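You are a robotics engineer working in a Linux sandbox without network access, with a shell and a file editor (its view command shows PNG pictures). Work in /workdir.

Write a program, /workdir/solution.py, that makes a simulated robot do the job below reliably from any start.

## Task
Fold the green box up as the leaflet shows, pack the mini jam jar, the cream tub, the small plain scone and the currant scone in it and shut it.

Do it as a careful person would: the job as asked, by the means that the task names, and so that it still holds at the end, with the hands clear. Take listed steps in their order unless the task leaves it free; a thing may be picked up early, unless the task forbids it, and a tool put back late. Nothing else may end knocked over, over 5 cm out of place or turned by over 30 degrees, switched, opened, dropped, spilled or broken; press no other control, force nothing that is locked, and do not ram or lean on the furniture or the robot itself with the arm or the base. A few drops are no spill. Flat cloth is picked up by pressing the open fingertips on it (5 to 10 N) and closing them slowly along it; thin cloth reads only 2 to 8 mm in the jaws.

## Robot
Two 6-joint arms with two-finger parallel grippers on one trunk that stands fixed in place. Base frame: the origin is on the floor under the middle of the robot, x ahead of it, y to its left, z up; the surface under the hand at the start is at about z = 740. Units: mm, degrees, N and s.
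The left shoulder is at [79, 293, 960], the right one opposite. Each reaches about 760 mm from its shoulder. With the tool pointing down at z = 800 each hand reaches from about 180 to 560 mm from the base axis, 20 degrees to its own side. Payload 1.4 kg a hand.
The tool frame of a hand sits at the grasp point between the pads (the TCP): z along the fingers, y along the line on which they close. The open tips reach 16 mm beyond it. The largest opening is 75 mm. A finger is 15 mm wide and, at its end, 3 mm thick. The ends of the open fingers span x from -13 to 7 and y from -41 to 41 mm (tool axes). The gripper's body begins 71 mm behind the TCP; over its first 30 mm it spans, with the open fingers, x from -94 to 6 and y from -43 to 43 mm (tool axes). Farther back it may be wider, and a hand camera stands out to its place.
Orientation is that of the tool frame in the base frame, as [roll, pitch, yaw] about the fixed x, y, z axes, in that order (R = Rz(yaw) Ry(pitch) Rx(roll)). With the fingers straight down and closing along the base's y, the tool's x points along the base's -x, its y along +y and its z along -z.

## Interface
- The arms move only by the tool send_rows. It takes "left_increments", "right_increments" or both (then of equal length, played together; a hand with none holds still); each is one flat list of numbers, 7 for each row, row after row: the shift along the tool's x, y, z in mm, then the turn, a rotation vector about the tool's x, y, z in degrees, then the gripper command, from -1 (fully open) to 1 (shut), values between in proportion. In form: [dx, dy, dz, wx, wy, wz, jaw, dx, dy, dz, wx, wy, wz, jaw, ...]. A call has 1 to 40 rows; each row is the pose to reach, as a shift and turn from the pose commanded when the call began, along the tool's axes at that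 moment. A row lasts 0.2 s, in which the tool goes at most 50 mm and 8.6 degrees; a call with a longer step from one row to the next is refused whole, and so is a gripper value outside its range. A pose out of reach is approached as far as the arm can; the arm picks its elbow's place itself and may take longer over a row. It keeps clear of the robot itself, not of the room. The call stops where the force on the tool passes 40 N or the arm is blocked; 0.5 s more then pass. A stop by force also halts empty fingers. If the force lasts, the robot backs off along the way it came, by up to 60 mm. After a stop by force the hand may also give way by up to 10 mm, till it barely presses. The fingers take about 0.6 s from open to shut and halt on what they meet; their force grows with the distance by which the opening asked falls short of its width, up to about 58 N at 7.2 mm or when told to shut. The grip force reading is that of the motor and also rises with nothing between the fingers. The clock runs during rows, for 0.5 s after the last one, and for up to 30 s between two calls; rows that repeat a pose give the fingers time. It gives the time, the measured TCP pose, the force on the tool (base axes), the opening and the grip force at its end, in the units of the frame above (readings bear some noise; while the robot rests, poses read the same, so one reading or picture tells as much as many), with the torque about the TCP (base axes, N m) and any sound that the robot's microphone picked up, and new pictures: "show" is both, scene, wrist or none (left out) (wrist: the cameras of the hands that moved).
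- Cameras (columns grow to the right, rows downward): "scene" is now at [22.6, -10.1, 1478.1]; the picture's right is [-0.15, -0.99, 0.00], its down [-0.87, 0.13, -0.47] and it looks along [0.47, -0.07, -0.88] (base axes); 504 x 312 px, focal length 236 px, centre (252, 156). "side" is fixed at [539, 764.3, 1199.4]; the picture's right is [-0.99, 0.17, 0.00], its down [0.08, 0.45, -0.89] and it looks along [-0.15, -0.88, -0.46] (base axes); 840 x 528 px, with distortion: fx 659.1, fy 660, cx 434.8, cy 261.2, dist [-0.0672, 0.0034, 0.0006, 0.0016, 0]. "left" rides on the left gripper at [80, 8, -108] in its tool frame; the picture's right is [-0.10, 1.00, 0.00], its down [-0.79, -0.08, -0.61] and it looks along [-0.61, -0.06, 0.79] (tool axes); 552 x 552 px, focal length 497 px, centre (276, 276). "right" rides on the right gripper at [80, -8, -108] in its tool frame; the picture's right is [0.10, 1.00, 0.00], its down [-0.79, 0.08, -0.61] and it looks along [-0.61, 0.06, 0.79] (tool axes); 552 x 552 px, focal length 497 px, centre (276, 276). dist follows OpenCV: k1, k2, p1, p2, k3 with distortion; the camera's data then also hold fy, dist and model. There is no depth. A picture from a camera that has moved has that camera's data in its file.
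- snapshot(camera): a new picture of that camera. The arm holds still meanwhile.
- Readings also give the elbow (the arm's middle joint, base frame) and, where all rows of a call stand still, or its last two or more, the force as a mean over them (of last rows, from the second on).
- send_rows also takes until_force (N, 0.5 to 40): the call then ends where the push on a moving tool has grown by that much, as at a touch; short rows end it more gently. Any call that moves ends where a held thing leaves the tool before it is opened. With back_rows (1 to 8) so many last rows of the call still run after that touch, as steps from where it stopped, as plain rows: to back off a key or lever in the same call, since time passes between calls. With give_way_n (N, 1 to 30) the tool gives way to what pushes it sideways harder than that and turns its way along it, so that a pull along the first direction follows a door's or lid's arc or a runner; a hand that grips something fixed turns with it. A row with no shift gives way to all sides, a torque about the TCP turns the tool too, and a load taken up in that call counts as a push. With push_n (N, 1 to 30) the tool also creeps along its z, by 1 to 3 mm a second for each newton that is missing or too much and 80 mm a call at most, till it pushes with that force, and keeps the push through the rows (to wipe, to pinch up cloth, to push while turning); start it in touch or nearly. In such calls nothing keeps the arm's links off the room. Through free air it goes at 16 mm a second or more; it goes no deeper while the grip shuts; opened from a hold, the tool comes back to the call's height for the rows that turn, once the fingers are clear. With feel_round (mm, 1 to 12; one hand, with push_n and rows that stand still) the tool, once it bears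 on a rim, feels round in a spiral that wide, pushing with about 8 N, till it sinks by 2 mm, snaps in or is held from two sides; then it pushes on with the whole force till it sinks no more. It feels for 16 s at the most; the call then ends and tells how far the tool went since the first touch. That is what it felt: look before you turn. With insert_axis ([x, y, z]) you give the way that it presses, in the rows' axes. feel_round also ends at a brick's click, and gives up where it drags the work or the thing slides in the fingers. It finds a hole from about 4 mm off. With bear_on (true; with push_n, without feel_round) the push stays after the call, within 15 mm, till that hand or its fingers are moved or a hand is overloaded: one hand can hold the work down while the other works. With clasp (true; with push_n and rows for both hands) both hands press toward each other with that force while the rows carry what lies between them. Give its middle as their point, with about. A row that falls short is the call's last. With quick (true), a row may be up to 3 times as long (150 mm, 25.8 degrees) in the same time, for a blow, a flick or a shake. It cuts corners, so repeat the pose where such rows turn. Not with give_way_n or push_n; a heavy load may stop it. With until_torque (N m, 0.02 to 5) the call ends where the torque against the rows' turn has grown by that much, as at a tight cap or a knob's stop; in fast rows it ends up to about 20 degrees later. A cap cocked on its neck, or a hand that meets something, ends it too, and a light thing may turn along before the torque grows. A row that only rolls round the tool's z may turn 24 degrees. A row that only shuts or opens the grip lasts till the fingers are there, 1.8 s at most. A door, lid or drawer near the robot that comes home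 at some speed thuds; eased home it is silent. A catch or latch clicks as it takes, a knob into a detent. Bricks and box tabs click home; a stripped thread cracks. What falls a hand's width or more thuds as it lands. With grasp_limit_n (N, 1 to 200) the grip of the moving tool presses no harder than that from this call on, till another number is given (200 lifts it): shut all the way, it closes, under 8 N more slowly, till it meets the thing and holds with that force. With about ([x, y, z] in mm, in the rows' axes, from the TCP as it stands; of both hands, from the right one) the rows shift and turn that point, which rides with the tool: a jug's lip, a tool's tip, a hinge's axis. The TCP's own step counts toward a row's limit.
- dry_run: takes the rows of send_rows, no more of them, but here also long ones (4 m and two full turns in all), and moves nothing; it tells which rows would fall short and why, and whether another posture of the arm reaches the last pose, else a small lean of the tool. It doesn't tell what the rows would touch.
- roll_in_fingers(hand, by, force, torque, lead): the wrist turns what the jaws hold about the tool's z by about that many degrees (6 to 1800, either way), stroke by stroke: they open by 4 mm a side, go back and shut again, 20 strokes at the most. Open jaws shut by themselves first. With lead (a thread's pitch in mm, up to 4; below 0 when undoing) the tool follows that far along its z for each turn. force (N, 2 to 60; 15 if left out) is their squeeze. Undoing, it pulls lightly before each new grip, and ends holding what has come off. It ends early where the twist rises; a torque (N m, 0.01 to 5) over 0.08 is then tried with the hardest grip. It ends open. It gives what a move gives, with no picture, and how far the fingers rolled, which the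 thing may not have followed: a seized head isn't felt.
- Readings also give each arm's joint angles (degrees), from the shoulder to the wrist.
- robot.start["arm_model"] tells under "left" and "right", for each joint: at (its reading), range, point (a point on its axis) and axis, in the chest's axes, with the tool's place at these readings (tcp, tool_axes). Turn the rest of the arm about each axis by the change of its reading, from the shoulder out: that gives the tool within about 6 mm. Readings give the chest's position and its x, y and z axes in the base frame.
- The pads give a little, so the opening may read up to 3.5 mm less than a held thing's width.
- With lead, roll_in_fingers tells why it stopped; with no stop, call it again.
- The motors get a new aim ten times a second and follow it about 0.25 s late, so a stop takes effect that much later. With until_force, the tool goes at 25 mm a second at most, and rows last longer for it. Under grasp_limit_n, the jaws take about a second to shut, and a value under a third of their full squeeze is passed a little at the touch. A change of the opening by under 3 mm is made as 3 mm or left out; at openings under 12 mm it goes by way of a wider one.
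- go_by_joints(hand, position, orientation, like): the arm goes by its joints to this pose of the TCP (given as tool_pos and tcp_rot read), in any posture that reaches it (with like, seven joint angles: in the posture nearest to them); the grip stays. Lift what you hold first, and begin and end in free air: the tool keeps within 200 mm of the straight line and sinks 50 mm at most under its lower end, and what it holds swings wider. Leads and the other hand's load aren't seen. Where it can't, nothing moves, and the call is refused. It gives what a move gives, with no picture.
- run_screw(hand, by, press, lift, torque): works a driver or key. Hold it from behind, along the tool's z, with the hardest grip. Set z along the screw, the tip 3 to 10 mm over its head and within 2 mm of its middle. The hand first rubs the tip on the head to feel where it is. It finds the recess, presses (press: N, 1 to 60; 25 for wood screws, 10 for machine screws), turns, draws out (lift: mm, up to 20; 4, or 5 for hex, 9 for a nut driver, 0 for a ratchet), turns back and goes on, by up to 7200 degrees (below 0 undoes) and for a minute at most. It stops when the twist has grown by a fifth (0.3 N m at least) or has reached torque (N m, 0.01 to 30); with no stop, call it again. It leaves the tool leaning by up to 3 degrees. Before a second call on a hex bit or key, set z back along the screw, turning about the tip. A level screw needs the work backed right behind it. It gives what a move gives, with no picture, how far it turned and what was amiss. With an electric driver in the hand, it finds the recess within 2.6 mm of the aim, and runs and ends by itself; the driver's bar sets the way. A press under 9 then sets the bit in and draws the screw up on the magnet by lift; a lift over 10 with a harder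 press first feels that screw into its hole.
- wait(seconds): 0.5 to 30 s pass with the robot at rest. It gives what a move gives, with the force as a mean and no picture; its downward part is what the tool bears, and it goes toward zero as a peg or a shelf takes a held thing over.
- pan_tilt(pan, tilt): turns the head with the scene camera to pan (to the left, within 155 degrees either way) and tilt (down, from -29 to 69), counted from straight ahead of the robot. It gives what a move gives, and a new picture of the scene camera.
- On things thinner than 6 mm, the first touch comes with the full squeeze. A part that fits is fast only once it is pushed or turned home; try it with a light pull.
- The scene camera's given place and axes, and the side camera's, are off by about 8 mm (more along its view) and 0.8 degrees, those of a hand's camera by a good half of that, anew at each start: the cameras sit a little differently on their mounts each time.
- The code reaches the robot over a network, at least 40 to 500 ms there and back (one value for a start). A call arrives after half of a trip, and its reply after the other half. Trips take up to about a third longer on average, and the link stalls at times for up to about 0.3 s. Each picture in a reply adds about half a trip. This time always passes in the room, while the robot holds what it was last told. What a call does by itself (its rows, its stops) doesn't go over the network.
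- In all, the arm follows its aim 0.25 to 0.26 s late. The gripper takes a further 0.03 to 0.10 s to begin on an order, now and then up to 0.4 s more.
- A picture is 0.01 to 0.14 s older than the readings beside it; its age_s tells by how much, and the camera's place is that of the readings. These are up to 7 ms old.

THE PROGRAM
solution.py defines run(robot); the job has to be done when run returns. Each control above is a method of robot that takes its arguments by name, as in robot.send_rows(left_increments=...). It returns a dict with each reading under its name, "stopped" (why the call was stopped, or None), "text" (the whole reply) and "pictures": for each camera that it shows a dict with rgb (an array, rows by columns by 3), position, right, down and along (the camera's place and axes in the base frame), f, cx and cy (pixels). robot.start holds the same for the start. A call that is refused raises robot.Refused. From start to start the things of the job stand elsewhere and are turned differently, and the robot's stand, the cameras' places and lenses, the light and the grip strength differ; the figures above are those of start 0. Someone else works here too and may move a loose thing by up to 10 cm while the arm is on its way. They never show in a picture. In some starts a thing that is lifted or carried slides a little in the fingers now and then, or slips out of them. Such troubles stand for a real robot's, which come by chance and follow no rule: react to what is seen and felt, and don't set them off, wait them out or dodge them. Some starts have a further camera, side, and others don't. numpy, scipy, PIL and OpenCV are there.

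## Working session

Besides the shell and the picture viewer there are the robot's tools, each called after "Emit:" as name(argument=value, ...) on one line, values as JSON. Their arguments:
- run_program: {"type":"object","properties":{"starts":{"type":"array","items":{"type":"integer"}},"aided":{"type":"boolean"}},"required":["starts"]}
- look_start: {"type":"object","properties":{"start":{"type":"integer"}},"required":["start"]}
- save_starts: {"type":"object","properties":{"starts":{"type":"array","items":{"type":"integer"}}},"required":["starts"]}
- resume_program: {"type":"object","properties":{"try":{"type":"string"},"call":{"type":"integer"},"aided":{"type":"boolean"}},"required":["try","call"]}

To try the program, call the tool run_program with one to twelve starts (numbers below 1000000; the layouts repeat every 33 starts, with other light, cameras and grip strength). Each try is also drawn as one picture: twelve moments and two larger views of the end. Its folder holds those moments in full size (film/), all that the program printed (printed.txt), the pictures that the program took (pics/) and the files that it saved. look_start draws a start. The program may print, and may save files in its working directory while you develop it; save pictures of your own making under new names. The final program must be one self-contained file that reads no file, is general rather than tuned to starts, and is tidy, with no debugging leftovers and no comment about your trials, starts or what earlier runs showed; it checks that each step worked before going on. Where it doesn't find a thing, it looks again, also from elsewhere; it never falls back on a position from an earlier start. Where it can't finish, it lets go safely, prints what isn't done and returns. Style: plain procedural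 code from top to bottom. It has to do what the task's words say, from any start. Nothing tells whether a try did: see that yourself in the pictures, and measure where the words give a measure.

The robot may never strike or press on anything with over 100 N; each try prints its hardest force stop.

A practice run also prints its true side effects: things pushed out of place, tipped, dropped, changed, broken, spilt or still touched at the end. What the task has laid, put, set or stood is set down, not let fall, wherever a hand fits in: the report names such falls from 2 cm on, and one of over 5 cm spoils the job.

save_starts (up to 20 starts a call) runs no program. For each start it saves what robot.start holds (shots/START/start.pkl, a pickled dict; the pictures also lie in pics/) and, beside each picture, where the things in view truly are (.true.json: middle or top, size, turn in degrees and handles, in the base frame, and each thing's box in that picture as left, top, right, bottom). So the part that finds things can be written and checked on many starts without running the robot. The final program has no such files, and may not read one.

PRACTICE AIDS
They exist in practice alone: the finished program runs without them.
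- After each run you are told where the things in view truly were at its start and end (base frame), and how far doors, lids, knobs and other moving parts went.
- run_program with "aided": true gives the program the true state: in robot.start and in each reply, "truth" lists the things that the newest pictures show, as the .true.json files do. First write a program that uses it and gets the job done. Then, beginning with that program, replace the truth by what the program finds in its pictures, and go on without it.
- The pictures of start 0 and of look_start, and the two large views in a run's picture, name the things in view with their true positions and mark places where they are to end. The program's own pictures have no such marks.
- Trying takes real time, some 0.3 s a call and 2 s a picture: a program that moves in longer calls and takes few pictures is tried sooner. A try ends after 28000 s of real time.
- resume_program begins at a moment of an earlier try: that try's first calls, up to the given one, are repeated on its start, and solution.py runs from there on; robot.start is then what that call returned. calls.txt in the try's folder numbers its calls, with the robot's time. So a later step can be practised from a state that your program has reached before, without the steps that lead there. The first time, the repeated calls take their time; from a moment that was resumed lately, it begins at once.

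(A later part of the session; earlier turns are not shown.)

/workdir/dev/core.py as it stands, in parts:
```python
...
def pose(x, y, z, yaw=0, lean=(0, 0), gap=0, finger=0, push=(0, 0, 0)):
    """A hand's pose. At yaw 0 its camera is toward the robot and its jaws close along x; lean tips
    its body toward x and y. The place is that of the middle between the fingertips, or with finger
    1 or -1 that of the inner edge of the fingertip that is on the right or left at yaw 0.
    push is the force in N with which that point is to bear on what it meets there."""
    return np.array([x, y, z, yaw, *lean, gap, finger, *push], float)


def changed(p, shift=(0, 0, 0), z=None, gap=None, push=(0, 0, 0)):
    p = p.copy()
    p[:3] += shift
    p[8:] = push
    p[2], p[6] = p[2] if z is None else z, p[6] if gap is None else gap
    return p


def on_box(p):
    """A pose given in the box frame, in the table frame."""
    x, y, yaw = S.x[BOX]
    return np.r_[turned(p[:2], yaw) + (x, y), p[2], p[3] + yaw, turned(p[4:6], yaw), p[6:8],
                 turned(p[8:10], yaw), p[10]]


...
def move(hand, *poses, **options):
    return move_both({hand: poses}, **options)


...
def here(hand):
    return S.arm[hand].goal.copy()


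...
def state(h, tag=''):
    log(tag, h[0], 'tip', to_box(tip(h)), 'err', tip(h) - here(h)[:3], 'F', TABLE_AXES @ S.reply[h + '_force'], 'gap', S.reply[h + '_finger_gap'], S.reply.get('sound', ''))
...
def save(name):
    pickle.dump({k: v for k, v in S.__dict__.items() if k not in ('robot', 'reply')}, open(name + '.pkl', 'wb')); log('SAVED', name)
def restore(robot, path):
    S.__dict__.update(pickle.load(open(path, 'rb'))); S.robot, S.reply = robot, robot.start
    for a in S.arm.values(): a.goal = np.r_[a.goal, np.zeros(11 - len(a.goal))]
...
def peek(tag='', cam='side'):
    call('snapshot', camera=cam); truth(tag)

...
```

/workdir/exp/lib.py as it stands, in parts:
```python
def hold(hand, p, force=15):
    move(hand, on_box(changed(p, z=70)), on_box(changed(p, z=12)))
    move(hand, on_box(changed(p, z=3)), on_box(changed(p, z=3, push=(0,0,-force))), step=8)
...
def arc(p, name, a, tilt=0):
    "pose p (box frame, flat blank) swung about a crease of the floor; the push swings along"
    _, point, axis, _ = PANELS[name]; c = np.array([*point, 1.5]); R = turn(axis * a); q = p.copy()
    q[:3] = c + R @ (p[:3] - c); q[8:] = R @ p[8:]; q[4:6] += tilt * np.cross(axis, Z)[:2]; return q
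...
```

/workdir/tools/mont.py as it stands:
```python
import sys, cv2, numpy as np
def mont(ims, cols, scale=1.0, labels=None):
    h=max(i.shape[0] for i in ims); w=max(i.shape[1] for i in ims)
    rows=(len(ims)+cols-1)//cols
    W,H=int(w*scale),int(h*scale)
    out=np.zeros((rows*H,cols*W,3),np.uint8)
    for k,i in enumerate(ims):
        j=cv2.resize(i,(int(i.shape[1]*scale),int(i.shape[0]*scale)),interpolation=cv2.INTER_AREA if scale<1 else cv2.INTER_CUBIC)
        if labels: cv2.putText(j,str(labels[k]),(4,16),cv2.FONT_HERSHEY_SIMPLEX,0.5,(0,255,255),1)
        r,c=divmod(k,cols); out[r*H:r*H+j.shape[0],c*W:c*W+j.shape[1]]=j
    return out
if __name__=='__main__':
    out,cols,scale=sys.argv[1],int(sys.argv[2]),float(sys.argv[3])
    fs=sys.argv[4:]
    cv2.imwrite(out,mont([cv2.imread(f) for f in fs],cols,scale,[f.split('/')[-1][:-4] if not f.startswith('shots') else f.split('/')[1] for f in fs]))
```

```bash
cd /workdir; cat src/a_base.py src/b_model.py
```

```text
"""Fold the flat mailer box, pack the four cream-tea things in it and shut it.

Lengths are in mm and angles in degrees. The work is done in the table frame: x to the robot's
right, y ahead of it, z up from the table top. The box frame has its origin in the middle of the
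box's floor, x toward its right side wall and y toward its lid.
"""
from types import SimpleNamespace

import cv2
import numpy as np
from scipy import ndimage
from scipy.spatial.transform import Rotation

HANDS = ("left", "right")
SIDE = {"left": -1, "right": 1}
OTHER = {"left": "right", "right": "left"}
TABLE_AXES = np.array([[0.0, -1, 0], [1, 0, 0], [0, 0, 1]])
TABLE_ORIGIN = np.array([0.0, 0, 740])
X, Y, Z = np.eye(3)

S = SimpleNamespace()


class Failed(Exception):
    """A step could not be done."""


def turn(vector):
    """Rotation matrix of a rotation vector."""
    return cv2.Rodrigues(np.radians(np.array(vector, float)))[0]


def turn_vector(matrix):
    return Rotation.from_matrix(matrix).as_rotvec(degrees=True)


def turned(point, angle):
    """A point of the plane, turned about the origin."""
    return np.asarray(point, float) @ turn(Z * angle)[:2, :2].T


def sin(angle):
    return np.sin(np.radians(angle))


def cos(angle):
    return np.cos(np.radians(angle))


def wrap(angle):
    return (angle + 180) % 360 - 180


# ---------------------------------------------------------------- the blank

CARD = 3.0
WALL_Y, WALL_HIGH, LID_Y, TUCK_Y = 61.5, 65.8, 127.3, 247.5
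EAR_X, SIDE_X, TOP_X, INNER_X, EDGE_X, WING_X = 99.6, 103.3, 169.3, 176.0, 237.9, 91.3


def mirrored(outline, x=-1, y=1):
    return [(x * a, y * b) for a, b in reversed(outline)]


def whole(half, x=-1, y=1):
    return half + mirrored(half, x, y)


def make_panels():
    """Name -> parent, a point and the axis of its crease, and its outline on the flat blank."""
    ear = [(EAR_X, 64.2), (151, 64.2), (155.4, 68), (155.4, 110), (128, 123.3), (EAR_X, 125)]
    wing = [(WING_X, 129.5), (105, 133), (117, 140.3), (132, 156), (147.4, 181), (147.4, 221),
            (WING_X, 240)]
    tuck = [(87, TUCK_Y), (87, 288), (84, 297.5), (77, 304.5), (67, 307.8)]
    front = [(0, -117), (7, -119), (10.5, -127), (EAR_X, -127), (EAR_X, -WALL_Y)]
    panels = {
        "floor": (None, (0, 0), X, whole([(SIDE_X, -WALL_Y), (SIDE_X, WALL_Y)])),
        "front": ("floor", (0, -WALL_Y), -X, front + mirrored(front[1:])),
        "back": ("floor", (0, WALL_Y), X, whole([(EAR_X, WALL_Y), (EAR_X, LID_Y)])),
        "lid": ("back", (0, LID_Y), X, whole([(WING_X, LID_Y), (WING_X, TUCK_Y)])),
        "tuck": ("lid", (0, TUCK_Y), X, whole(tuck)),
    }
    for hand, s in SIDE.items():
        for name, parent, x, outline in (
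                ("outer", "floor", SIDE_X, whole([(SIDE_X, -62.5), (TOP_X, -62.5)], 1, -1)),
                ("top", hand + " outer", TOP_X, whole([(TOP_X, -59), (INNER_X, -58.7)], 1, -1)),
                ("inner", hand + " top", INNER_X, whole([(INNER_X, -58.7), (EDGE_X, -55.8)], 1, -1)),
                ("front ear", "front", EAR_X, mirrored(ear, 1, -1)),
                ("back ear", "back", EAR_X, ear),
                ("wing", "lid", WING_X, wing)):
            panels[f"{hand} {name}"] = (parent, (s * x, 0), -s * Y,
                                        outline if s > 0 else mirrored(outline))
    return panels


PANELS = make_panels()
NAMES = list(PANELS)
SLOTS = [[(x, y), (x, y + 25.5), (x + 5.5, y + 25.5), (x + 5.5, y)]
         for x in (-98.5, 93) for y in (-45, 19.5)]


def make_blank_map():
    """Picture of the flat blank, 2 pixels a mm, that holds each panel's number plus one."""
    image = np.zeros((1300, 1300), np.uint8)
    shapes = [(k + 1, PANELS[name][3]) for k, name in enumerate(NAMES)] + [(0, s) for s in SLOTS]
    for value, outline in shapes:
        cv2.fillPoly(image, [np.int32((np.array(outline) + 325) * 16)], value, shift=3)
    return image


BLANK_MAP = make_blank_map()


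def panel_at(points):
    """Number of the panel at each point of the flat blank, -1 where there is none."""
    cell = np.clip(np.round((points[..., :2] + 325) * 2), 0, 1299).astype(int)
    return BLANK_MAP[cell[..., 1], cell[..., 0]].astype(int) - 1


def make_edges():
    """Points along all panels' edges: panel, place, outward normal, and whether the edge is cut."""
    shapes = [(k, PANELS[name][3]) for k, name in enumerate(NAMES)] + [(0, s) for s in SLOTS]
    rows = []
    for k, outline in shapes:
        corners = np.array(outline, float)
        for a, b in zip(corners, np.roll(corners, -1, 0)):
            length = np.linalg.norm(b - a)
            count = int(length / 4.5)
            normal = np.array([b[1] - a[1], a[0] - b[0]]) / length
            rows += [(k, *(a + (b - a) * (i + 0.5) / count), 0, *normal, 0) for i in range(count)]
    rows = np.array(rows)
    rows = rows[(abs(rows[:, 1]) < EDGE_X - 0.5) | (abs(abs(rows[:, 2]) - 32) > 12)]
    cut = panel_at(rows[:, 1:4] + rows[:, 4:7]) < 0
    return rows[:, 0].astype(int), rows[:, 1:4], rows[:, 4:7], cut


EDGE_PANEL, EDGE_POINT, EDGE_NORMAL, EDGE_CUT = make_edges()

# The estimate is one vector: each arm's errors, the head camera's, the box's place, its creases.
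ARM = {"left": 0, "right": 32}
HEAD = slice(64, 70)
BOX = slice(70, 73)
CREASE = {name: 72 + k for k, name in enumerate(NAMES) if k}
SIZE = 72 + len(NAMES)


def panel_frames(x):
    """Rotation and shift that take each panel's middle plane from the flat blank to the table."""
    frames = {"floor": (turn(Z * x[BOX][2]), np.array([*x[BOX][:2], CARD / 2]))}
    for name in NAMES[1:]:
        parent, point, axis, _ = PANELS[name]
        point = np.array([*point, 0.0])
        rotation, shift = frames[parent]
        fold = turn(axis * x[CREASE[name]])
        frames[name] = (rotation @ fold, shift + rotation @ (point - fold @ point))
    return np.array([f[0] for f in frames.values()]), np.array([f[1] for f in frames.values()])


def carries(name, child):
    """Whether folding the crease of one panel moves the other."""
    return child is not None and (name == child or carries(name, PANELS[child][0]))


CARRIED = {name: np.array([carries(name, child) for child in NAMES]) for name in CREASE}


def crease(name):
    return S.x[CREASE[name]]


def expect(index, value=None, spread=0.0, afresh=False):
    """Tell the estimate that some of its entries may have changed."""
    index = np.atleast_1d(np.arange(SIZE)[index])
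    if afresh:
        S.cov[index] = 0
        S.cov[:, index] = 0
    if value is not None:
        S.x[index] = value
    S.cov[index, index] += np.square(spread)


def expect_crease(name, angle, spread):
    expect(CREASE[name], angle, spread, afresh=True)


# ---------------------------------------------------------------- the arms

JOINTS = [0, 1, 3, 4, 5, 6]
STIFFNESS = np.array([80, 80, 80, 10, 10, 10]) * 1000.0
FRICTION_LAG = np.array([0.27, 0.7, 0.57, 0.42, 0.47, 0.42])
SERVO_BIAS = np.array([0, 0, -0.2, 0.05, 0, 0])
BACKLASH = np.array([0.17, 0.05, 0.03, 0.07, 0.04, 0.06])
# Spread of an arm's errors: joint zeros, the six links, the stand's tilt, the camera's mount.
ARM_SPREAD = np.r_[0.8, 0.8, 0.8, 2.2, 1.8, 3, [6] * 3, [2] * 15, 0.4, 0.4, 3.5, 2, 5, [0.3] * 3]
FINGERS_DOWN = np.array([[0.0, -1, 0], [-1, 0, 0], [0, 0, -1]])


def read_pose(hand):
    place = TABLE_AXES @ (np.array(S.reply[hand + "_tool_pos"]) - TABLE_ORIGIN)
    axes = Rotation.from_euler("xyz", S.reply[hand + "_tcp_rot"], degrees=True).as_matrix()
    return place, TABLE_AXES @ axes


def make_arm(hand):
    model = S.reply["arm_model"][hand]
    chest = np.array(S.reply["chest position"]) - TABLE_ORIGIN
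    axes = np.array(model["axis"])[JOINTS] @ TABLE_AXES.T
    points = (np.r_[np.array(model["point"])[JOINTS], [model["tcp"]]] + chest) @ TABLE_AXES.T
    return SimpleNamespace(
        zero=np.array(model["at"])[JOINTS], limits=np.array(model["range"])[JOINTS],
        axes=axes / np.linalg.norm(axes, axis=1)[:, None], links=np.diff(points, axis=0, prepend=0),
        tool=Rotation.from_matrix(TABLE_AXES @ np.array(model["tool_axes"]).T).as_matrix(),
        way=np.zeros(6), mount=None, mounted=False)


def chain(hand, joints, errors=np.zeros(32)):
    """The tool's place and axes at these joint angles, and each joint's point, axis and frame."""
    arm = S.arm[hand]
    frame, place = turn([*errors[24:26], 0]), arm.links[0] + errors[6:9]
    points, axes, frames = [], [], []
    for i in range(6):
        points.append(place)
        axes.append(frame @ arm.axes[i])
        frame = frame @ turn(arm.axes[i] * (joints[i] + errors[i] - arm.zero[i]))
        frames.append(frame)
        place = place + frame @ (arm.links[i + 1] + (errors[9 + 3 * i:12 + 3 * i] if i < 5 else 0))
    return place, frame @ arm.tool, np.array(points), np.array(axes), frames


def arm_errors(hand, x=None):
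    return (S.x if x is None else x)[ARM[hand]:ARM[hand] + 32]


def joint_margin(hand, joints):
    limits = S.arm[hand].limits
    return min((joints - limits[:, 0]).min(), (limits[:, 1] - joints).min())


def solve_joints(hand, place, axes, joints, errors=np.zeros(32)):
    """Joint angles for a tool pose, and how far the nearest one is from its limit."""
    for _ in range(40):
        got_place, got_axes, points, joint_axes, _ = chain(hand, joints, errors)
        miss = np.r_[place - got_place, 3.5 * turn_vector(axes @ got_axes.T)]
        if abs(miss).max() < 0.1:
            return joints, joint_margin(hand, joints)
        slope = np.r_[np.radians(np.cross(joint_axes, got_place - points)).T, 3.5 * joint_axes.T]
        step = np.linalg.solve(slope.T @ slope + 0.005 * np.eye(6), slope.T @ miss)
        joints = joints + step * min(1, 20 / abs(step).max())
    return joints, -99.0


def read_joints(hand):
    rough = np.array(S.reply[hand + "_joint angles"])[JOINTS]
    return solve_joints(hand, *read_pose(hand), rough)[0]


def link_angles(hand):
    return read_joints(hand) - BACKLASH * S.arm[hand].way


def true_pose(hand):
    return chain(hand, link_angles(hand), arm_errors(hand))[:2]
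```

```bash
cd /workdir; cat src/c_move.py src/d_see.py
```

```text
# ---------------------------------------------------------------- moving

def pose(x, y, z, yaw=0, lean=(0, 0), gap=0, finger=0, push=(0, 0, 0)):
    """A hand's pose. At yaw 0 its camera is toward the robot and its jaws close along x; lean tips
    its body toward x and y. The place is that of the middle between the fingertips, or with finger
    1 or -1 that of the inner edge of the fingertip that is on the right or left at yaw 0.
    push is the force in N with which that point is to bear on what it meets there."""
    return np.array([x, y, z, yaw, *lean, gap, finger, *push], float)


def changed(p, shift=(0, 0, 0), z=None, gap=None, push=(0, 0, 0)):
    p = p.copy()
    p[:3] += shift
    p[8:] = push
    p[2], p[6] = p[2] if z is None else z, p[6] if gap is None else gap
    return p


def on_box(p):
    """A pose given in the box frame, in the table frame."""
    x, y, yaw = S.x[BOX]
    return np.r_[turned(p[:2], yaw) + (x, y), p[2], p[3] + yaw, turned(p[4:6], yaw), p[6:8],
                 turned(p[8:10], yaw), p[10]]


def to_box(point):
    return np.r_[turned(point[:2] - S.x[BOX][:2], -S.x[BOX][2]), point[2:3]]


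def tip_offset(p):
    return np.array([2, -p[7] * p[6] / 2, 16])


def tool_pose(p):
    axes = turn([-p[5], p[4], 0]) @ turn(Z * p[3]) @ FINGERS_DOWN
    return p[:3] - axes @ tip_offset(p), axes


def tip(hand):
    """Where the point of the hand that its last pose named has truly got to."""
    place, axes = true_pose(hand)
    return place + axes @ tip_offset(S.arm[hand].goal)


def joints_for(hand, p, near=None):
    if near is None:
        out = p[:2] - S.arm[hand].links[0][:2]
        heading = -SIDE[hand] * np.degrees(np.arctan2(out[0], out[1]))
        near = np.array([heading, 30, 90, 60, 90, 0.0])
        near[5] = heading - SIDE[hand] * p[3]
    return solve_joints(hand, *tool_pose(p), near, arm_errors(hand))


def reaches(hand, *poses, margin=4):
    return all(joints_for(hand, p)[1] > margin for p in poses)


def call(name, **arguments):
    reply = getattr(S.robot, name)(**arguments)
    S.calls += 1  #DEV
    note_truth(reply)  #DEV
    if "left_tool_pos" in reply:
        S.reply = reply
    return reply


def jump(hand, p):
    """Go by the joints through free air. This also fixes the pose that later rows start from."""
    arm = S.arm[hand]
    joints, margin = joints_for(hand, p)
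    if margin < 1:
        raise Failed(f"the {hand} hand does not reach {p[:3].round()}")
    place, axes = chain(hand, joints)[:2]
    angles = Rotation.from_matrix(TABLE_AXES.T @ axes).as_euler("xyz", degrees=True)
    call("go_by_joints", hand=hand, position=(TABLE_AXES.T @ place + TABLE_ORIGIN).tolist(),
         orientation=angles.tolist(), like=np.insert(joints, 2, 0).tolist())
    arm.way = np.sign(joints - arm.joints)
    arm.command, arm.joints, arm.goal = (place, axes), joints, changed(p, gap=arm.goal[6])


def plan_rows(hand, poses, step, spin):
    """Rows along straight lines through the poses, led so as to make up for the joints' friction."""
    arm = S.arm[hand]
    here, joints, way, rows = arm.goal, arm.joints, arm.way, []
    for there in poses:
        (a, a_axes), (b, b_axes) = tool_pose(here), tool_pose(there)
        swing = np.linalg.norm(turn_vector(b_axes @ a_axes.T))
        length = np.linalg.norm(b - a) + 2.5 * np.linalg.norm(there[8:] - here[8:])
        count = int(max(length / step, max(swing, abs(there[3] - here[3])) / spin)) + 1
        for k in range(1, count + 1):
            p = here + (there - here) * k / count
            solved, margin = joints_for(hand, p, joints)
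            points, axes = chain(hand, solved, arm_errors(hand))[2:4]
            solved = solved + np.degrees(np.cross(axes, p[:3] - points) @ p[8:] / STIFFNESS)
            if min(margin, joint_margin(hand, solved)) < 1.5:
                raise Failed(f"the {hand} hand does not reach {p[:3].round()}")
            way, joints = np.clip(way + (solved - joints) / 0.1, -1, 1), solved
            command = chain(hand, joints + SERVO_BIAS + (FRICTION_LAG + BACKLASH) * way)[:2]
            last = rows[-1][0] if rows else arm.command
            shift, swing = command[0] - last[0], turn_vector(command[1] @ last[1].T)
            parts = int(max(np.linalg.norm(shift) / 49, np.linalg.norm(swing) / 8.5)) + 1
            rows += [((last[0] + shift * i / parts, turn(swing * i / parts) @ last[1]), p, joints, way)
                     for i in range(1, parts + 1)]
        here = there
    return rows


def move_both(paths, step=30, spin=6, **options):
    """Play a path for each named hand. Returns False where the robot ended the call early."""
    plans = {hand: plan_rows(hand, poses, step, spin) for hand, poses in paths.items()}
    total = max(map(len, plans.values()))
    for first in range(0, total, 40):
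        arguments, last = {}, min(first + 40, total)
        for hand, rows in plans.items():
            arm, numbers = S.arm[hand], []
            place, axes = arm.command
            for k in range(first, last):
                arm.command, arm.goal, arm.joints, arm.way = rows[min(k, len(rows) - 1)]
                numbers += [*(arm.command[0] - place) @ axes, *turn_vector(axes.T @ arm.command[1]),
                            np.clip(1 - arm.goal[6] / 37.5, -1, 1)]
            arguments[hand + "_increments"] = [float(n) for n in numbers]
        reply = call("send_rows", **arguments, **options)
        if reply["stopped"] or "short" in reply["text"]:
            log("STOP", reply["stopped"], [l for l in reply["text"].split("\n") if "short" in l])  #DEV
            for hand in plans:
                take_stock(hand)
            return False
    note_move(plans)  #DEV
    return True


def move(hand, *poses, **options):
    return move_both({hand: poses}, **options)


def take_stock(hand):
    """Take the pose that the arm reads for the one it was last told."""
    arm = S.arm[hand]
    place, axes = true_pose(hand)
    up = -axes[:, 2]
    lean = up[:2] * np.degrees(np.arccos(min(up[2], 1))) / max(np.linalg.norm(up[:2]), 1e-9)
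    level = turn([lean[1], -lean[0], 0]) @ axes
    yaw = np.degrees(np.arctan2(level[0, 0], -level[1, 0]))
    arm.goal = np.r_[place + axes @ tip_offset(arm.goal), yaw, lean, arm.goal[6:8], 0, 0, 0]
    arm.command, arm.joints = read_pose(hand), read_joints(hand)


def here(hand):
    return S.arm[hand].goal.copy()


def set_up(robot):
    S.robot, S.reply = robot, robot.start
    S.calls = 0  #DEV
    S.x = np.zeros(SIZE)
    S.cov = np.diag(np.r_[ARM_SPREAD, ARM_SPREAD, [8] * 3, [0.8] * 3, np.zeros(SIZE - 70)] ** 2)
    S.arm = {hand: make_arm(hand) for hand in HANDS}
    S.things = {}
    for hand, arm in S.arm.items():
        arm.goal = pose(0, 0, 0, gap=75)
        take_stock(hand)
        place, axes = read_pose(hand)
        eye, view = given_camera(S.reply["pictures"][hand])
        arm.mount = ((eye - place) @ axes, axes.T @ view)


# ---------------------------------------------------------------- seeing the box

def given_camera(picture):
    view = Rotation.from_matrix(np.array([picture[k] for k in ("right", "down", "along")]).T)
    return TABLE_AXES @ (np.array(picture["position"]) - TABLE_ORIGIN), TABLE_AXES @ view.as_matrix()


def project(shot, points):
    local = (points - shot.eye) @ shot.view
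    return local[..., :2] / np.maximum(local[..., 2:], 1) * shot.f + shot.centre


def rays(shot, pixels):
    flat = (np.asarray(pixels, float) - shot.centre) / shot.f
    return np.concatenate([flat, np.ones_like(flat[..., :1])], -1) @ shot.view.T


def sample(image, pixels, outside=0.0):
    return ndimage.map_coordinates(image, [pixels[..., 1] - 0.5, pixels[..., 0] - 0.5], np.float32,
                                   order=1, cval=outside)


def aim_camera(shot):
    """Set a picture's camera by the estimate, and how its place and turn depend on the estimate."""
    slope = np.zeros((6, SIZE))
    if shot.camera == "scene":
        shot.eye, shot.view = shot.given[0] + S.x[HEAD][:3], turn(S.x[HEAD][3:]) @ shot.given[1]
        slope[:, HEAD] = np.eye(6)
    else:
        errors, (offset, view) = arm_errors(shot.camera), S.arm[shot.camera].mount
        place, axes, points, joint_axes, frames = chain(shot.camera, shot.joints, errors)
        shot.eye, shot.view = place + axes @ (offset + errors[26:29]), axes @ turn(errors[29:]) @ view
        turns = np.r_[joint_axes, [X, Y]]
        shifts = np.radians(np.cross(turns, shot.eye - np.r_[points, points[:1], points[:1]]))
        own = slope[:, ARM[shot.camera]:ARM[shot.camera] + 32]
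        own[:, [0, 1, 2, 3, 4, 5, 24, 25]] = np.c_[shifts, turns].T
        own[:3, 6:24] = np.hstack([np.eye(3), *frames[:5]])
        own[:3, 26:29] = own[3:, 29:] = axes
    shot.slope = slope


def body_spheres(hand, joints, gap):
    """The gripper, its camera, the wrist and the forearm as rows of centre and radius."""
    place, axes, points, _, _ = chain(hand, joints, arm_errors(hand))
    rods = [((-43, 0, -95), (-43, 0, -175), 31), ((-10, 0, -112), (70, 0, -112), 10),
            ((87, 0, -112), (87, 0, -112), 24)]
    for s in (-1, 1):
        y = s * gap / 2
        rods += [((2, y + s * 2, 11), (0, y + s * 5, -12), 6),
                 ((-4, y + s * 9, -26), (-4, y + s * 12, -50), 12),
                 ((-12, y + s * 4, -2), (-42, y + s * 8, -33), 7),
                 ((-28, y + s * 11, -45), (-84, y + s * 11, -58), 12),
                 ((-10, s * 22, -72), (-80, s * 22, -72), 20)]
    rods = [(place + axes @ a, place + axes @ b, r) for a, b, r in rods]
    wrist = place + axes @ (-43, 0, -168)
    housing = wrist + (points[4] - wrist) * 72 / np.linalg.norm(points[4] - wrist)
    rods += [(wrist, housing, 32), (housing, points[3], 34), (points[3], points[2], 36),
             (points[2], points[1], 36)]
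    return np.array([(*c, r) for a, b, r in rods
                     for c in np.linspace(a, b, int(np.linalg.norm(b - a) / r) + 2)])


def cover(shot, mask, spheres):
    depths = (spheres[:, :3] - shot.eye) @ shot.view[:, 2]
    for centre, radius, depth in zip(project(shot, spheres[:, :3]), spheres[:, 3], depths):
        if depth > radius and abs(centre).max() < 3000:
            stretch = np.sqrt(1 + np.sum(((centre - shot.centre) / shot.f) ** 2))
            cv2.circle(mask, np.int32(centre).tolist(), int(radius * shot.f / depth * stretch), 1, -1)


def robot_mask(shot):
    """Where the robot's own parts hide the table in a picture."""
    mask = np.zeros(shot.rgb.shape[:2], np.uint8)
    for hand in HANDS:
        gap = S.reply[hand + "_finger_gap"]
        if hand != shot.camera:
            cover(shot, mask, body_spheres(hand, link_angles(hand), gap) + (0, 0, 0, 6))
            continue
        place, axes = true_pose(hand)
        parts = [[(8, y, z) for y in (-47, 47) for z in (-64, -80)] + [(-94, -47, -64), (-94, 47, -64)]]
        for s in (-1, 1):
            parts.append([(x, s * (gap / 2 + y), z) for x, thick, z in
                          ((8, 3, 16), (-5, 3, 16), (8, 25, -50), (8, 25, -66), (-94, 25, -50))
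                          for y in (0, thick)])
        for part in parts:
            hull = cv2.convexHull(np.int32(project(shot, place + np.array(part) @ axes.T)))
            cv2.fillConvexPoly(mask, hull, 1)
            cv2.polylines(mask, [hull], True, 1, 14 if S.arm[hand].mounted else 50)
    return mask


def take(camera, picture=None):
    """A new picture with its camera, its greenness and what hides parts of it."""
    picture = picture or call("snapshot", camera=camera)["pictures"][camera]
    shot = SimpleNamespace(camera=camera, rgb=np.asarray(picture["rgb"]), f=picture["f"],
                           centre=np.array([picture["cx"], picture["cy"]]), given=given_camera(picture),
                           joints=None if camera == "scene" else link_angles(camera))
    aim_camera(shot)
    smooth = cv2.GaussianBlur(shot.rgb.astype(np.float32), (0, 0), 0.7) + 4
    red, green, blue = smooth.transpose(2, 0, 1)
    shot.smooth = smooth
    shot.green = np.log(green / np.maximum(red, 0.9 * blue))
    shot.contrast = (green - red) / cv2.GaussianBlur(green, (0, 0), 8)
    shot.hidden = robot_mask(shot)
    return shot


def cast(eye, directions, frames):
    """How many lengths of each direction it is from the eye to each panel's nearer face."""
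    rotations, shifts = frames
    starts = np.einsum("ki,kij->kj", eye - shifts, rotations)[:, None]
    ways = directions @ rotations
    reach = (np.sign(starts[..., 2]) * CARD / 2 - starts[..., 2]) / (ways[..., 2] + 1e-9)
    hit = panel_at(starts + ways * reach[..., None]) == np.arange(len(NAMES))[:, None]
    return np.where(hit & (reach > 0), reach, np.inf)


def visible_edges(shot, frames):
    """The edge points that should show as a border of green: panels, points, pixels, normals."""
    rotations, shifts = frames[0][EDGE_PANEL], frames[1][EDGE_PANEL]
    middle = np.einsum("nij,nj->ni", rotations, EDGE_POINT) + shifts
    outward = np.einsum("nij,nj->ni", rotations, EDGE_NORMAL)
    face = rotations[:, :, 2] * np.sign(np.sum((shot.eye - middle) * rotations[:, :, 2], 1))[:, None]
    points = middle + face * CARD / 2
    pixels = project(shot, points)
    along = project(shot, points + np.cross(face, outward)) - pixels
    normals = along[:, ::-1] * (1, -1) / (np.linalg.norm(along, axis=1)[:, None] + 1e-9)
    spread = np.sum((project(shot, points + outward) - pixels) * normals, 1)
    normals *= np.sign(spread)[:, None]
    cut_width = np.sum((project(shot, points - face * CARD) - pixels) * normals, 1)
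    depth = (points - shot.eye) @ shot.view[:, 2]
    keep = (depth > 30) & (abs(spread) * depth > 0.15 * shot.f) & (sample(shot.hidden, pixels, 1) == 0)
    keep = np.flatnonzero(keep)
    open_view = cast(shot.eye, rays(shot, pixels[keep]), frames).min(0) > depth[keep] - 5
    beyond = cast(shot.eye, rays(shot, pixels[keep] + 1.5 * normals[keep]), frames).min(0)
    keep = keep[open_view & (np.isinf(beyond) | (EDGE_CUT[keep] & (cut_width[keep] > 2.5)))]
    return EDGE_PANEL[keep], points[keep], pixels[keep], normals[keep]


def edge_slopes(shot, x, frames, panels, points, pixels, normals):
    """How far each edge point moves along its normal with the camera, the box and each crease."""
    depth = (points - shot.eye) @ shot.view[:, 2]
    pull = np.c_[normals, -np.sum(normals * (pixels - shot.centre), 1) / shot.f]
    pull = (pull * (shot.f / depth)[:, None]) @ shot.view.T
    columns = [-pull, -np.radians(np.cross(points - shot.eye, pull)), pull[:, :2],
               np.radians(np.cross(points - frames[1][0], pull))[:, 2:]]
    for k, name in enumerate(NAMES[1:], 1):
        _, point, axis, _ = PANELS[name]
        arm = points - (frames[0][k] @ (*point, 0) + frames[1][k])
        columns.append(np.radians(np.cross(arm, pull) @ (frames[0][k] @ axis)) * CARRIED[name][panels])
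    return np.column_stack(columns)


def find_borders(shot, pixels, normals, ranges):
    """How far along its normal from each pixel green ends; nan where it does not within range."""
    steps = np.arange(-int(ranges.max()) - 5, int(ranges.max()) + 6)
    line = pixels[:, None] + normals[:, None] * steps[:, None]
    green, contrast = sample(shot.green, line, np.nan), sample(shot.contrast, line, np.nan)
    inside = 2 if shot.camera == "scene" else 3
    fits = (green[:, 5 - inside:-5 - inside] > 0.13) & (np.minimum(green[:, 7:-3], green[:, 9:-1]) < 0.11)
    fits &= (sample(shot.hidden, line, 1)[:, 5:-5] == 0) & (abs(steps[5:-5]) <= ranges[:, None])
    drop = np.nan_to_num(contrast[:, 4:-6] - contrast[:, 6:-4])
    best = (drop * fits * (1 - 0.4 * abs(steps[5:-5]) / ranges[:, None])).argmax(1)
    best, rows = np.clip(best, 1, drop.shape[1] - 2), np.arange(len(pixels))
    before, peak, after = (drop[rows, best + k] for k in (-1, 0, 1))
    fine = np.clip((before - after) / np.minimum(2 * (before - 2 * peak + after), -1e-6), -0.5, 0.5)
    return np.where(fits[rows, best] & (peak > 0.04), steps[5:-5][best] + fine, np.nan)


def fit_box(shot, least=0.55):
    """Correct the whole estimate by the box's edges in a picture. Returns for each panel how many
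    of its edge points were met and how many should show, or None where the picture does not fit."""
    link = np.r_[shot.slope, np.eye(SIZE)[BOX.start:]]
    jitter = np.zeros(len(link))
    jitter[:6] = [0.2] * 3 + [0.03] * 3 if shot.camera == "scene" else [0.6] * 3 + [0.15] * 3
    prior = link @ S.cov @ link.T + np.diag(jitter ** 2)
    eye, view, change, unit = shot.eye, shot.view, np.zeros(len(link)), np.eye(len(link))
    for share in (2.5, 2, 1.5, 1, 0.7, 0.45, 0.3, 0.15, 0.07, 0, 0):
        x = np.r_[S.x[:BOX.start], S.x[BOX.start:] + change[6:]]
        shot.eye, shot.view = eye + change[:3], turn(change[3:6]) @ view
        frames = panel_frames(x)
        panels, points, pixels, normals = visible_edges(shot, frames)
        if len(panels) < 15:
            break
        slopes = edge_slopes(shot, x, frames, panels, points, pixels, normals)
        ranges = np.minimum(share * np.sqrt(np.sum(slopes @ prior * slopes, 1)), 40 * share) + 4
        offsets = find_borders(shot, pixels, normals, ranges)
        found = np.isfinite(offsets)
        slopes, ranges, target = slopes[found], ranges[found], offsets[found] + slopes[found] @ change
        for _ in range(4):
            miss = target - slopes @ change
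            weights = 1 / (1 + (4 * miss / ranges) ** 2) / (ranges / 2.5) ** 2
            information = slopes.T @ (slopes * weights[:, None])
            pull = np.linalg.solve(unit + information @ prior, slopes.T @ (weights * target))
            change = prior @ pull
    met = abs(offsets) < 2.5 if len(panels) >= 15 else np.zeros(0, bool)
    show_fit(shot, pixels, met, change, prior)  #DEV
    if met.sum() < max(15, least * len(met)):
        aim_camera(shot)
        return None
    gain = S.cov @ link.T
    S.x = S.x + gain @ pull
    S.cov = S.cov - gain @ np.linalg.solve(unit + information @ prior, information) @ gain.T
    S.cov = (S.cov + S.cov.T) / 2
    return {name: (met[panels == k].sum(), (panels == k).sum()) for k, name in enumerate(NAMES)}


def fit_fingertips(shot):
    """Find where a hand's camera sits from its open fingertips, seen against the green card."""
    hand, half = shot.camera, S.reply[shot.camera + "_finger_gap"] / 2 + 1.2
    offset, view = S.arm[hand].mount
    corners = np.array([(7.5, -half, 16), (7.5, half, 16)])

    def seen(errors):
        local = (corners - offset - errors[:3]) @ turn(errors[3:]) @ view
        return local[:, :2] / local[:, 2:] * shot.f + shot.centre

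    index = np.arange(26, 32) + ARM[hand]
    found = []
    for column, row in seen(S.x[index]).astype(int):
        window = shot.green[row - 50:row + 60, column - 45:column + 45]
        level = (np.percentile(window, 80) + np.percentile(window[-20:], 15)) / 2
        labels = ndimage.label(ndimage.binary_opening(window < level, np.ones((3, 3))))[0]
        finger = labels == np.bincount(labels[-1], minlength=2)[1:].argmax() + 1
        rows, columns = np.nonzero(finger)
        if len(rows) < 200 or rows.min() < 5 or finger[rows.min() + 8].sum() > 22:
            return False
        found.append((column - 44.5 + columns[rows < rows.min() + 4].mean(), row - 50 + rows.min()))
    for _ in range(2):
        slope = np.array([(seen(S.x[index] + e) - seen(S.x[index])).ravel() for e in np.eye(6)]).T
        gain = S.cov[:, index] @ slope.T
        gain = gain @ np.linalg.inv(slope @ gain[index] + 1.5 * np.eye(4))
        S.x = S.x + gain @ (found - seen(S.x[index])).ravel()
        S.cov = S.cov - gain @ slope @ S.cov[index]
    log("fingertips", hand, np.ravel(found), (found - seen(S.x[index])).ravel(), S.x[index])  #DEV
    S.arm[hand].mounted = True
    return True
```

```bash
cd /workdir; cat exp/lib.py exp/e1.py exp/e2.py dev/devtools.py dev/fake.py tools/x.sh tools/last.sh tools/build.py; cat start0/pics/*.true.json 2>/dev/null | head -50
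```

```text
def hold(hand, p, force=15):
    move(hand, on_box(changed(p, z=70)), on_box(changed(p, z=12)))
    move(hand, on_box(changed(p, z=3)), on_box(changed(p, z=3, push=(0,0,-force))), step=8)
def arc_y(p, y0, a):
    "turn the place of pose p about the crease along x at y0"
    q = p.copy(); r, h = p[1] - y0, p[2] - 1.5
    q[1], q[2] = y0 + r * cos(a) - h * sin(a), 1.5 + r * sin(a) + h * cos(a); return q
def arc_x(p, x0, a):
    s = np.sign(x0); q = p.copy(); r, h = s * (p[0] - x0), p[2] - 1.5
    q[0], q[2] = x0 + s * (r * cos(a) - h * sin(a)), 1.5 + r * sin(a) + h * cos(a); return q
def let_go(hand, z=60):
    p = here(hand); move(hand, changed(p), changed(p, z=z), step=15)
def arc(p, name, a, tilt=0):
    "pose p (box frame, flat blank) swung about a crease of the floor; the push swings along"
    _, point, axis, _ = PANELS[name]; c = np.array([*point, 1.5]); R = turn(axis * a); q = p.copy()
    q[:3] = c + R @ (p[:3] - c); q[8:] = R @ p[8:]; q[4:6] += tilt * np.cross(axis, Z)[:2]; return q
def flat_to_box(point, name, **angles):
    x = np.zeros(SIZE)
    for k, v in angles.items(): x[CREASE[k.replace('_', ' ')]] = v
    R, t = panel_frames(x); k = NAMES.index(name); return R[k] @ (np.array(point) - (0, 0, 1.5)) + t[k], R[k]
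def viewpoint(hand, target, height, yaw, lean=(0, 0), gap=75):
    for extra in range(0, 50, 5):
        inward = S.arm[hand].links[0][:2] - target
        p = pose(*target, 0, yaw, lean + extra * inward / np.linalg.norm(inward), gap)
        sight = tool_pose(p)[1] @ (-78, 0, 124)
        p = changed(p, sight * height / sight[2])
        if reaches(hand, p, margin=7):
            return p
def run(robot):
    set_up(robot)
    b=[t for t in robot.start['truth'] if t['name']=='green box'][0]
    expect(BOX,[-b['centre'][1],b['centre'][0],b['yaw']+90],[12,12,2])
    for h in HANDS: jump(h,pose(SIDE[h]*380,260,200,SIDE[h]*-20,gap=75))
    for h in HANDS:
        s=SIDE[h]
        for tg,hh,yaw,lean in (((0,90),150,0,(0,0)),((s*60,20),110,s*70,(0,0)),((s*110,60),90,0,(s*20,-10)),((0,0),80,s*100,(0,-15)),((s*80,150),100,-s*30,(s*10,-25))):
            move(h,viewpoint(h,on_box(pose(*tg,0))[:2],hh,yaw,lean),step=40,spin=7)
            shot=take(h)
            if not S.arm[h].mounted and fit_fingertips(shot): shot=take(h)
            fit_box(shot)
        move(h,pose(s*330,280,200,0,gap=75),step=40,spin=7)
    save('a')
    for h in HANDS:
        s=SIDE[h]
        for p in (pose(s*60,0,20,0,(0,-10)),pose(s*260,0,20,0,(s*15,0)),pose(0,-100,20,s*90,(0,-15))):
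            move(h,on_box(changed(p,z=60)),on_box(p)); state(h,'hover')
            move(h,on_box(changed(p,z=-12)),step=8); state(h,'touch')
            move(h,on_box(changed(p,z=60)))
        move(h,pose(s*330,280,200,0,gap=75),step=40,spin=7)
def run(robot):
    restore(robot,'/workdir/runs/021_start2/b.pkl')
    for alpha,N,step,top in ((10,3,15,16),(10,5,7,16),(3,5,15,16),(20,5,15,16),(10,5,15,27)):
        p=pose(87,260,3,0,(alpha,-33),40,1)
        move('right',on_box(changed(p,(12,0,40))),on_box(changed(p,(8,0,10))))
        move('right',on_box(changed(p,(8,0,0),push=(0,0,-2))),on_box(changed(p,push=(-3,0,-1.5))),on_box(changed(p,push=(-N,0,-.5))),step=5); state('right',(alpha,N,step))
        P=[]
        for a in np.linspace(0,top,5):
            q=p.copy(); q[:3],R=flat_to_box((87,256,1),'tuck',back=a,lid=min(a*.65,10)); q[:3]+=(0,4,2); q[8:]=R@(-N,0,.3+min(a/14,1)*.7); P.append(on_box(q))
        move('right',*P,step=step); state('right'); peek('','right')
        move('right',changed(here('right'),(25,0,0)))
    peek('released','right'); save('c')
# development hooks, appended to the build
import pickle, os
np.set_printoptions(suppress=True, linewidth=220, precision=1)
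LOG = open('log.txt', 'a') if 'runs' in os.getcwd() else None
TRUTH = {}
SHOW = [True]
def log(*a): print(f'#{getattr(S, "calls", 0)}', *a, file=LOG, flush=True)
def note_truth(r):
    if r.get('truth') and r.get('pictures'):
        TRUTH.clear(); TRUTH.update({t['name']: t for t in r['truth']})
def short(n): return ''.join(w[0] if w in ('left', 'right') else w[:2].capitalize() for w in n.replace(' wall', '').replace('lid wing', 'wing').replace(' flap', '').split())
def truth(tag=''):
    b = TRUTH.get('green box')
    log(tag, 'TRUTH', ' '.join(f"{short(n[10:])}={t['now']:.0f}" for n, t in sorted(TRUTH.items()) if 'now' in t and abs(t['now']) > 0.7), b and (-b['centre'][1], b['centre'][0], b['centre'][2], b['yaw'] + 90, b['tilt']))
def estimate(tag=''):
    log(tag, 'EST', ' '.join(f"{short(n)}={crease(n):.0f}" for n in sorted(CREASE) if abs(crease(n)) > 0.7), S.x[BOX])
def state(h, tag=''):
    log(tag, h[0], 'tip', to_box(tip(h)), 'err', tip(h) - here(h)[:3], 'F', TABLE_AXES @ S.reply[h + '_force'], 'gap', S.reply[h + '_finger_gap'], S.reply.get('sound', ''))
def show_fit(shot, pixels, met, change, prior):
    if not SHOW[0]: return
    log('fit', shot.camera, f'{met.sum()}/{len(met)}', change[:9])
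    im = shot.rgb[..., ::-1].copy(); im[shot.hidden > 0] //= 2
    for p, m in zip(pixels, met): cv2.circle(im, (int(p[0]), int(p[1])), 1, (0, 255, 255) if m else (0, 0, 255), -1)
    os.makedirs('fit', exist_ok=True); cv2.imwrite(f'fit/{S.calls:03d}_{shot.camera}.jpg', im)
def save(name):
    pickle.dump({k: v for k, v in S.__dict__.items() if k not in ('robot', 'reply')}, open(name + '.pkl', 'wb')); log('SAVED', name)
def restore(robot, path):
    S.__dict__.update(pickle.load(open(path, 'rb'))); S.robot, S.reply = robot, robot.start
    for a in S.arm.values(): a.goal = np.r_[a.goal, np.zeros(11 - len(a.goal))]
def fold_state(**angles):
    x = S.x.copy()
    for k, v in angles.items():
        for n in CREASE:
            if n == k.replace('_', ' ') or n.endswith(' ' + k.replace('_', ' ')) and k not in ('front', 'back'): x[CREASE[n]] = v
    return x
_G = np.array([(a, b, 0) for a in np.arange(-240, 241, 5.) for b in np.arange(-127, 310, 5.)]); _K = panel_at(_G); _G, _K = np.r_[_G[_K >= 0], EDGE_POINT], np.r_[_K[_K >= 0], EDGE_PANEL]
def panel_cloud(x):
    R, t = panel_frames(x); return np.einsum('nij,nj->ni', R[_K], _G) + t[_K]
def spheres_at(h, p):
    j, m = joints_for(h, p); return body_spheres(h, j, p[6]), m
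def clear_panels(sp, x, skip=(), ignore=0, at=None):
    P = panel_cloud(x); k = np.array([not any(NAMES[i] == s for s in skip) for i in range(len(NAMES))])[_K]
    if ignore: sp = sp[np.linalg.norm(sp[:, :3] - at, axis=1) > ignore]
    d = np.linalg.norm(sp[:, None, :3] - P[k][None], axis=2) - sp[:, 3:] - 1.5; i = np.unravel_index(d.argmin(), d.shape)
    return round(d[i]), NAMES[_K[k][i[1]]]
def clear_arms(a, b): return round((np.linalg.norm(a[:, None, :3] - b[None, :, :3], axis=2) - a[:, None, 3] - b[None, :, 3]).min())
def offline(box=(0, 390, 0)):
    import types
    set_up(types.SimpleNamespace(start=pickle.load(open('/workdir/shots/2/start.pkl', 'rb')))); S.x[BOX] = box
def peek(tag='', cam='side'):
    call('snapshot', camera=cam); truth(tag)

def note_move(plans):
    if LOG is None: return
    with open('moves.txt', 'a') as f:
        for h in plans:
            a = S.arm[h]; c = solve_joints(h, *a.command, a.joints)[0]
            print(SIDE[h], *np.r_[a.goal, a.joints, c, read_joints(h), a.way, S.reply[h + '_force']].round(3), file=f)
"""kinematic stand-in to check reach of an experiment before a real try"""
import sys; sys.path.insert(0,'/workdir/dev')
import pickle,numpy as np,runpy,os,types
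os.chdir('/workdir/view'); G=runpy.run_path('/workdir/solution.py'); g=G['run'].__globals__; S=g['S']
st=pickle.load(open('/workdir/shots/2/start.pkl','rb')); st['truth']=[dict(name='green box',centre=[388,-44,742],yaw=-90,tilt=0)]
def call(name,**kw):
    S.calls+=1
    if name=='send_rows':
        for h in g['HANDS']:
            if h+'_increments' in kw:
                a=np.r_[[np.zeros(7)],np.reshape(kw[h+'_increments'],(-1,7))]
                if np.linalg.norm(np.diff(a[:,:3],axis=0),axis=1).max()>50: print('LONG ROW',S.calls)
                r=[g['turn'](v) for v in a[:,3:6]]
                if max(np.linalg.norm(g['turn_vector'](p.T@q)) for p,q in zip(r,r[1:]))>8.6: print('BIG TURN',S.calls)
        sp=[g['body_spheres'](h,S.arm[h].joints,S.arm[h].goal[6]) for h in g['HANDS']]; c=g['clear_arms'](*sp)
        if c<10: print('ARMS',S.calls,c)
    return dict(stopped=None,text='',pictures=st['pictures'])
g.update(call=call,take=lambda *a,**k:None,fit_box=lambda *a,**k:{},fit_fingertips=lambda s:False,state=lambda *a:0,truth=lambda *a:0,save=lambda n:0,estimate=lambda *a:0,read_joints=lambda h:getattr(S.arm[h],'joints',np.array(st[h+'_joint angles'])[g['JOINTS']]))
g['run'](types.SimpleNamespace(start=st)); print('fake ok',S.calls)
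#!/bin/bash
# x.sh exp.py : build dev solution with exp/lib.py + exp
cd /workdir; cat exp/lib.py $1 > /tmp/exp.py; python3 tools/build.py dev /tmp/exp.py
#!/bin/bash
# last.sh [cols scale pattern]: log of the newest run and a montage of its pictures
d=$(ls -dt /workdir/runs/*/ | head -1); echo $d; cut -c1-260 $d/log.txt; tail -5 $d/printed.txt
if [ -n "$1" ]; then python3 /workdir/tools/mont.py /workdir/view/a.png $1 $2 $(ls $d/pics/*.png | grep -v /000_ | grep -E "$3" | sort | tail -n ${4:-100}); fi
"""build.py dev [exp.py] -> dev/core.py + solution.py (with hooks) ; build.py final -> clean solution.py"""
import glob,sys
src=''.join(open(f).read() for f in sorted(glob.glob('/workdir/src/*.py')))
if sys.argv[1]=='final':
    open('/workdir/solution.py','w').write(''.join(l for l in src.splitlines(True) if '#DEV' not in l).rstrip()+'\n')
else:
    src+='\n'+open('/workdir/dev/devtools.py').read(); open('/workdir/dev/core.py','w').write(src)
    open('/workdir/solution.py','w').write(src+'\n'+(open(sys.argv[2]).read() if len(sys.argv)>2 else ''))
```

View /workdir/start0/pics/000_side.png

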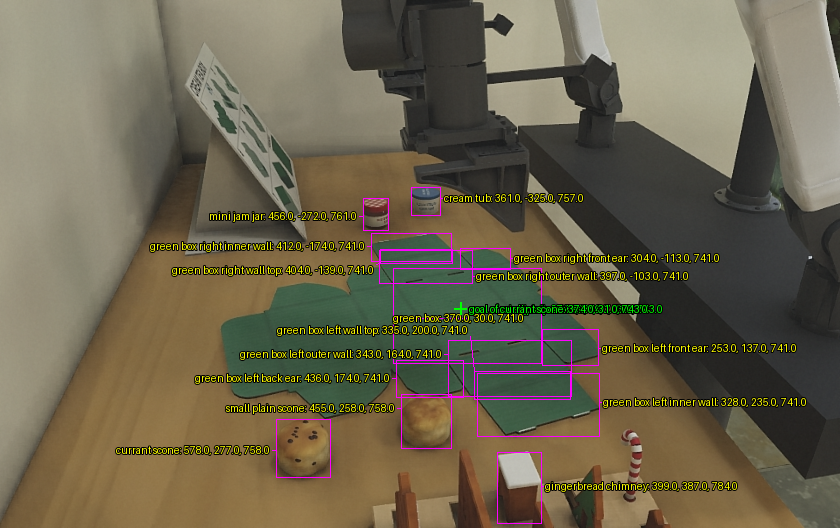

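```bash
cd /workdir; cat > exp/e3.py <<'E'
def run(robot):
    restore(robot,'/workdir/runs/017_start2/a.pkl')
    H=pose(-30,45,0,-30,(-15,0))
    p=pose(70,-127,0,90,(0,-10),40,-1)
    move('right',on_box(changed(p,(0,-14,70))))
    hold('left',H,20); state('left','hold')
    save('h')
    N=6
    move('right',on_box(changed(p,(0,-10,12))))
    move('right',on_box(changed(p,(0,-8,0),push=(0,0,-4))),step=5); state('right','down')
    move('right',on_box(changed(p,push=(0,N,-4))),step=5); state('right','preload'); peek('','right')
    q=changed(p,push=(0,N,0))
    move('right',on_box(q),*[on_box(arc(changed(q,push=(0,N,min(a/6,2.4))),'front',a)) for a in (7,14,21,28)],step=10); state('right','lifted'); peek('','right'); peek()
    move('right',changed(here('right'),(0,-25,0))); peek('released','right')
E
tools/x.sh exp/e3.py; python3 dev/fake.py
```

```text
fake ok 38
```

Emit:
resume_program(try="017_start2", call=26, aided=true)

```text
start 2: the program ran to its end; ended at 75 s after 12 calls; force stops 0; side effects: tea box is still touched; picture: runs/023_start2/film.png
truly, at the start (base frame, mm): green box middle [388.0, -44.0, 742.0], turned -90.0 degrees; mini jam jar middle [568.0, -282.0, 761.0], turned -25.0 degrees; green box inside top [392.0, -44.0, 743.0], turned -90.0 degrees; cream tub middle [515.0, -431.0, 757.0], turned -10.0 degrees; small plain scone middle [658.0, 192.0, 758.0], turned 87.0 degrees; currant scone middle [363.0, 282.0, 758.0], turned 44.0 degrees; green box right front ear middle [295.0, -171.0, 742.0], turned to -0.0 degrees (shut 90.0, open 0.0); green box left front ear middle [295.0, 84.0, 742.0], turned to -0.0 degrees (shut 90.0, open 0.0); green box right outer wall middle [389.0, -180.0, 742.0],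 turned to 0.0 degrees (shut 90.0, open 0.0); green box right wall top middle [389.0, -216.0, 742.0], turned to -0.0 degrees (shut 90.0, open 0.0); green box right inner wall middle [389.0, -252.0, 742.0], turned to -0.0 degrees (shut 90.0, open 0.0); green box front wall middle [294.0, -44.0, 742.0], turned to -0.0 degrees (shut 90.0, open 0.0); green box left outer wall middle [388.0, 93.0, 742.0], turned to 0.0 degrees (shut 90.0, open 0.0); green box right back ear middle [482.0, -171.0, 742.0], turned to -0.0 degrees (shut 90.0, open 0.0); green box left wall top middle [388.0, 129.0, 742.0], turned to -0.0 degrees (shut 90.0, open 0.0); green box left inner wall middle [388.0, 165.0, 742.0], turned to -0.0 degrees (shut 90.0, open 0.0)
truly, at the end (base frame, mm): green box middle [388.0, -44.0, 741.0], turned -90.0 degrees; mini jam jar middle [568.0, -282.0, 761.0], turned -25.0 degrees; green box inside top [392.0, -44.0, 743.0], turned -90.0 degrees; cream tub middle [515.0, -431.0, 757.0], turned -10.0 degrees; small plain scone middle [658.0, 192.0, 758.0], turned 87.0 degrees; currant scone middle [363.0, 282.0, 758.0], turned 44.0 degrees; green box back wall middle [483.0, -43.0, 741.0], turned to 0.0 degrees (shut 90.0, open 0.0); green box right front ear middle [295.0, -171.0, 742.0], turned to 0.0 degrees (shut 90.0, open 0.0); green box front wall middle [294.0, -44.0, 742.0], turned to -0.0 degrees (shut 90.0, open 0.0); green box left back ear middle [481.0, 84.0, 742.0], turned to 0.0 degrees (shut 90.0, open 0.0); green box left outer wall middle [388.0, 93.0, 742.0], turned to 0.0 degrees (shut 90.0, open 0.0); green box left wall top middle [388.0, 129.0, 742.0], turned to -0.0 degrees (shut 90.0, open 0.0); green box lid middle [576.0, -43.0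, 742.0], turned to -0.0 degrees (shut 90.0, open 0.0); green box right outer wall middle [389.0, -180.0, 742.0], turned to 0.0 degrees (shut 90.0, open 0.0); green box left lid wing middle [576.0, 73.0, 742.0], turned to 0.0 degrees (shut 90.0, open 0.0); green box left front ear middle [295.0, 84.0, 742.0], turned to 0.0 degrees (shut 90.0, open 0.0)
truly, parts that move: green box right front ear turns from 90 (shut) to 0 (open) degrees: -0 at the start, -0 to -0 on the way, 0 at the end; green box left front ear turns from 90 (shut) to 0 (open) degrees: -0 at the start, -0 to -0 on the way, 0 at the end; green box right outer wall turns from 90 (shut) to 0 (open) degrees: 0 at the start, 0 to 0 on the way, 0 at the end; green box right wall top turns from 90 (shut) to 0 (open) degrees: -0 at the start, -0 to -0 on the way, -0 at the end; green box right inner wall turns from 90 (shut) to 0 (open) degrees: -0 at the start, -0 to -0 on the way, -0 at the end; green box front wall turns from 90 (shut) to 0 (open) degrees: -0 at the start, -0 to -0 on the way, -0 at the end; green box left outer wall turns from 90 (shut) to 0 (open) degrees: 0 at the start, 0 to 0 on the way, 0 at the end; green box right back ear turns from 90 (shut) to 0 (open) degrees: -0 at the start, -0 to -0 on the way, -0 at the end
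```

```bash
cd /workdir; tools/last.sh 2 0.7 . 4
```

```text
/workdir/runs/023_start2/
#29 hold l tip [-32.1  44.1   1.9] err [-2.1 -0.9 -1.1] F [-0.9 -0.6 21.6] gap 0.0 
#29 SAVED h
#31 down r tip [  73.2 -141.5   -1.8] err [ 3.3 -6.5 -1.8] F [ 1.4 -3.7  6.5] gap 40.0 
#32 preload r tip [  72.4 -138.4   -1.5] err [  2.5 -11.4  -1.5] F [  0.8 -14.6   7.2] gap 40.1 
#33  TRUTH  (44.0, 388.0, 741.0, 0.0, 0)
#34 lifted r tip [ 50.5 -82.1  41.3] err [-19.5  37.9  10.4] F [-0.1  0.1 -2.2] gap 40.0 
#35  TRUTH  (44.0, 388.0, 741.0, 0.0, 0)
#36  TRUTH  (44.0, 388.0, 741.0, 0.0, 0)
#38 released TRUTH  (44.0, 388.0, 741.0, 0.0, 0)
```

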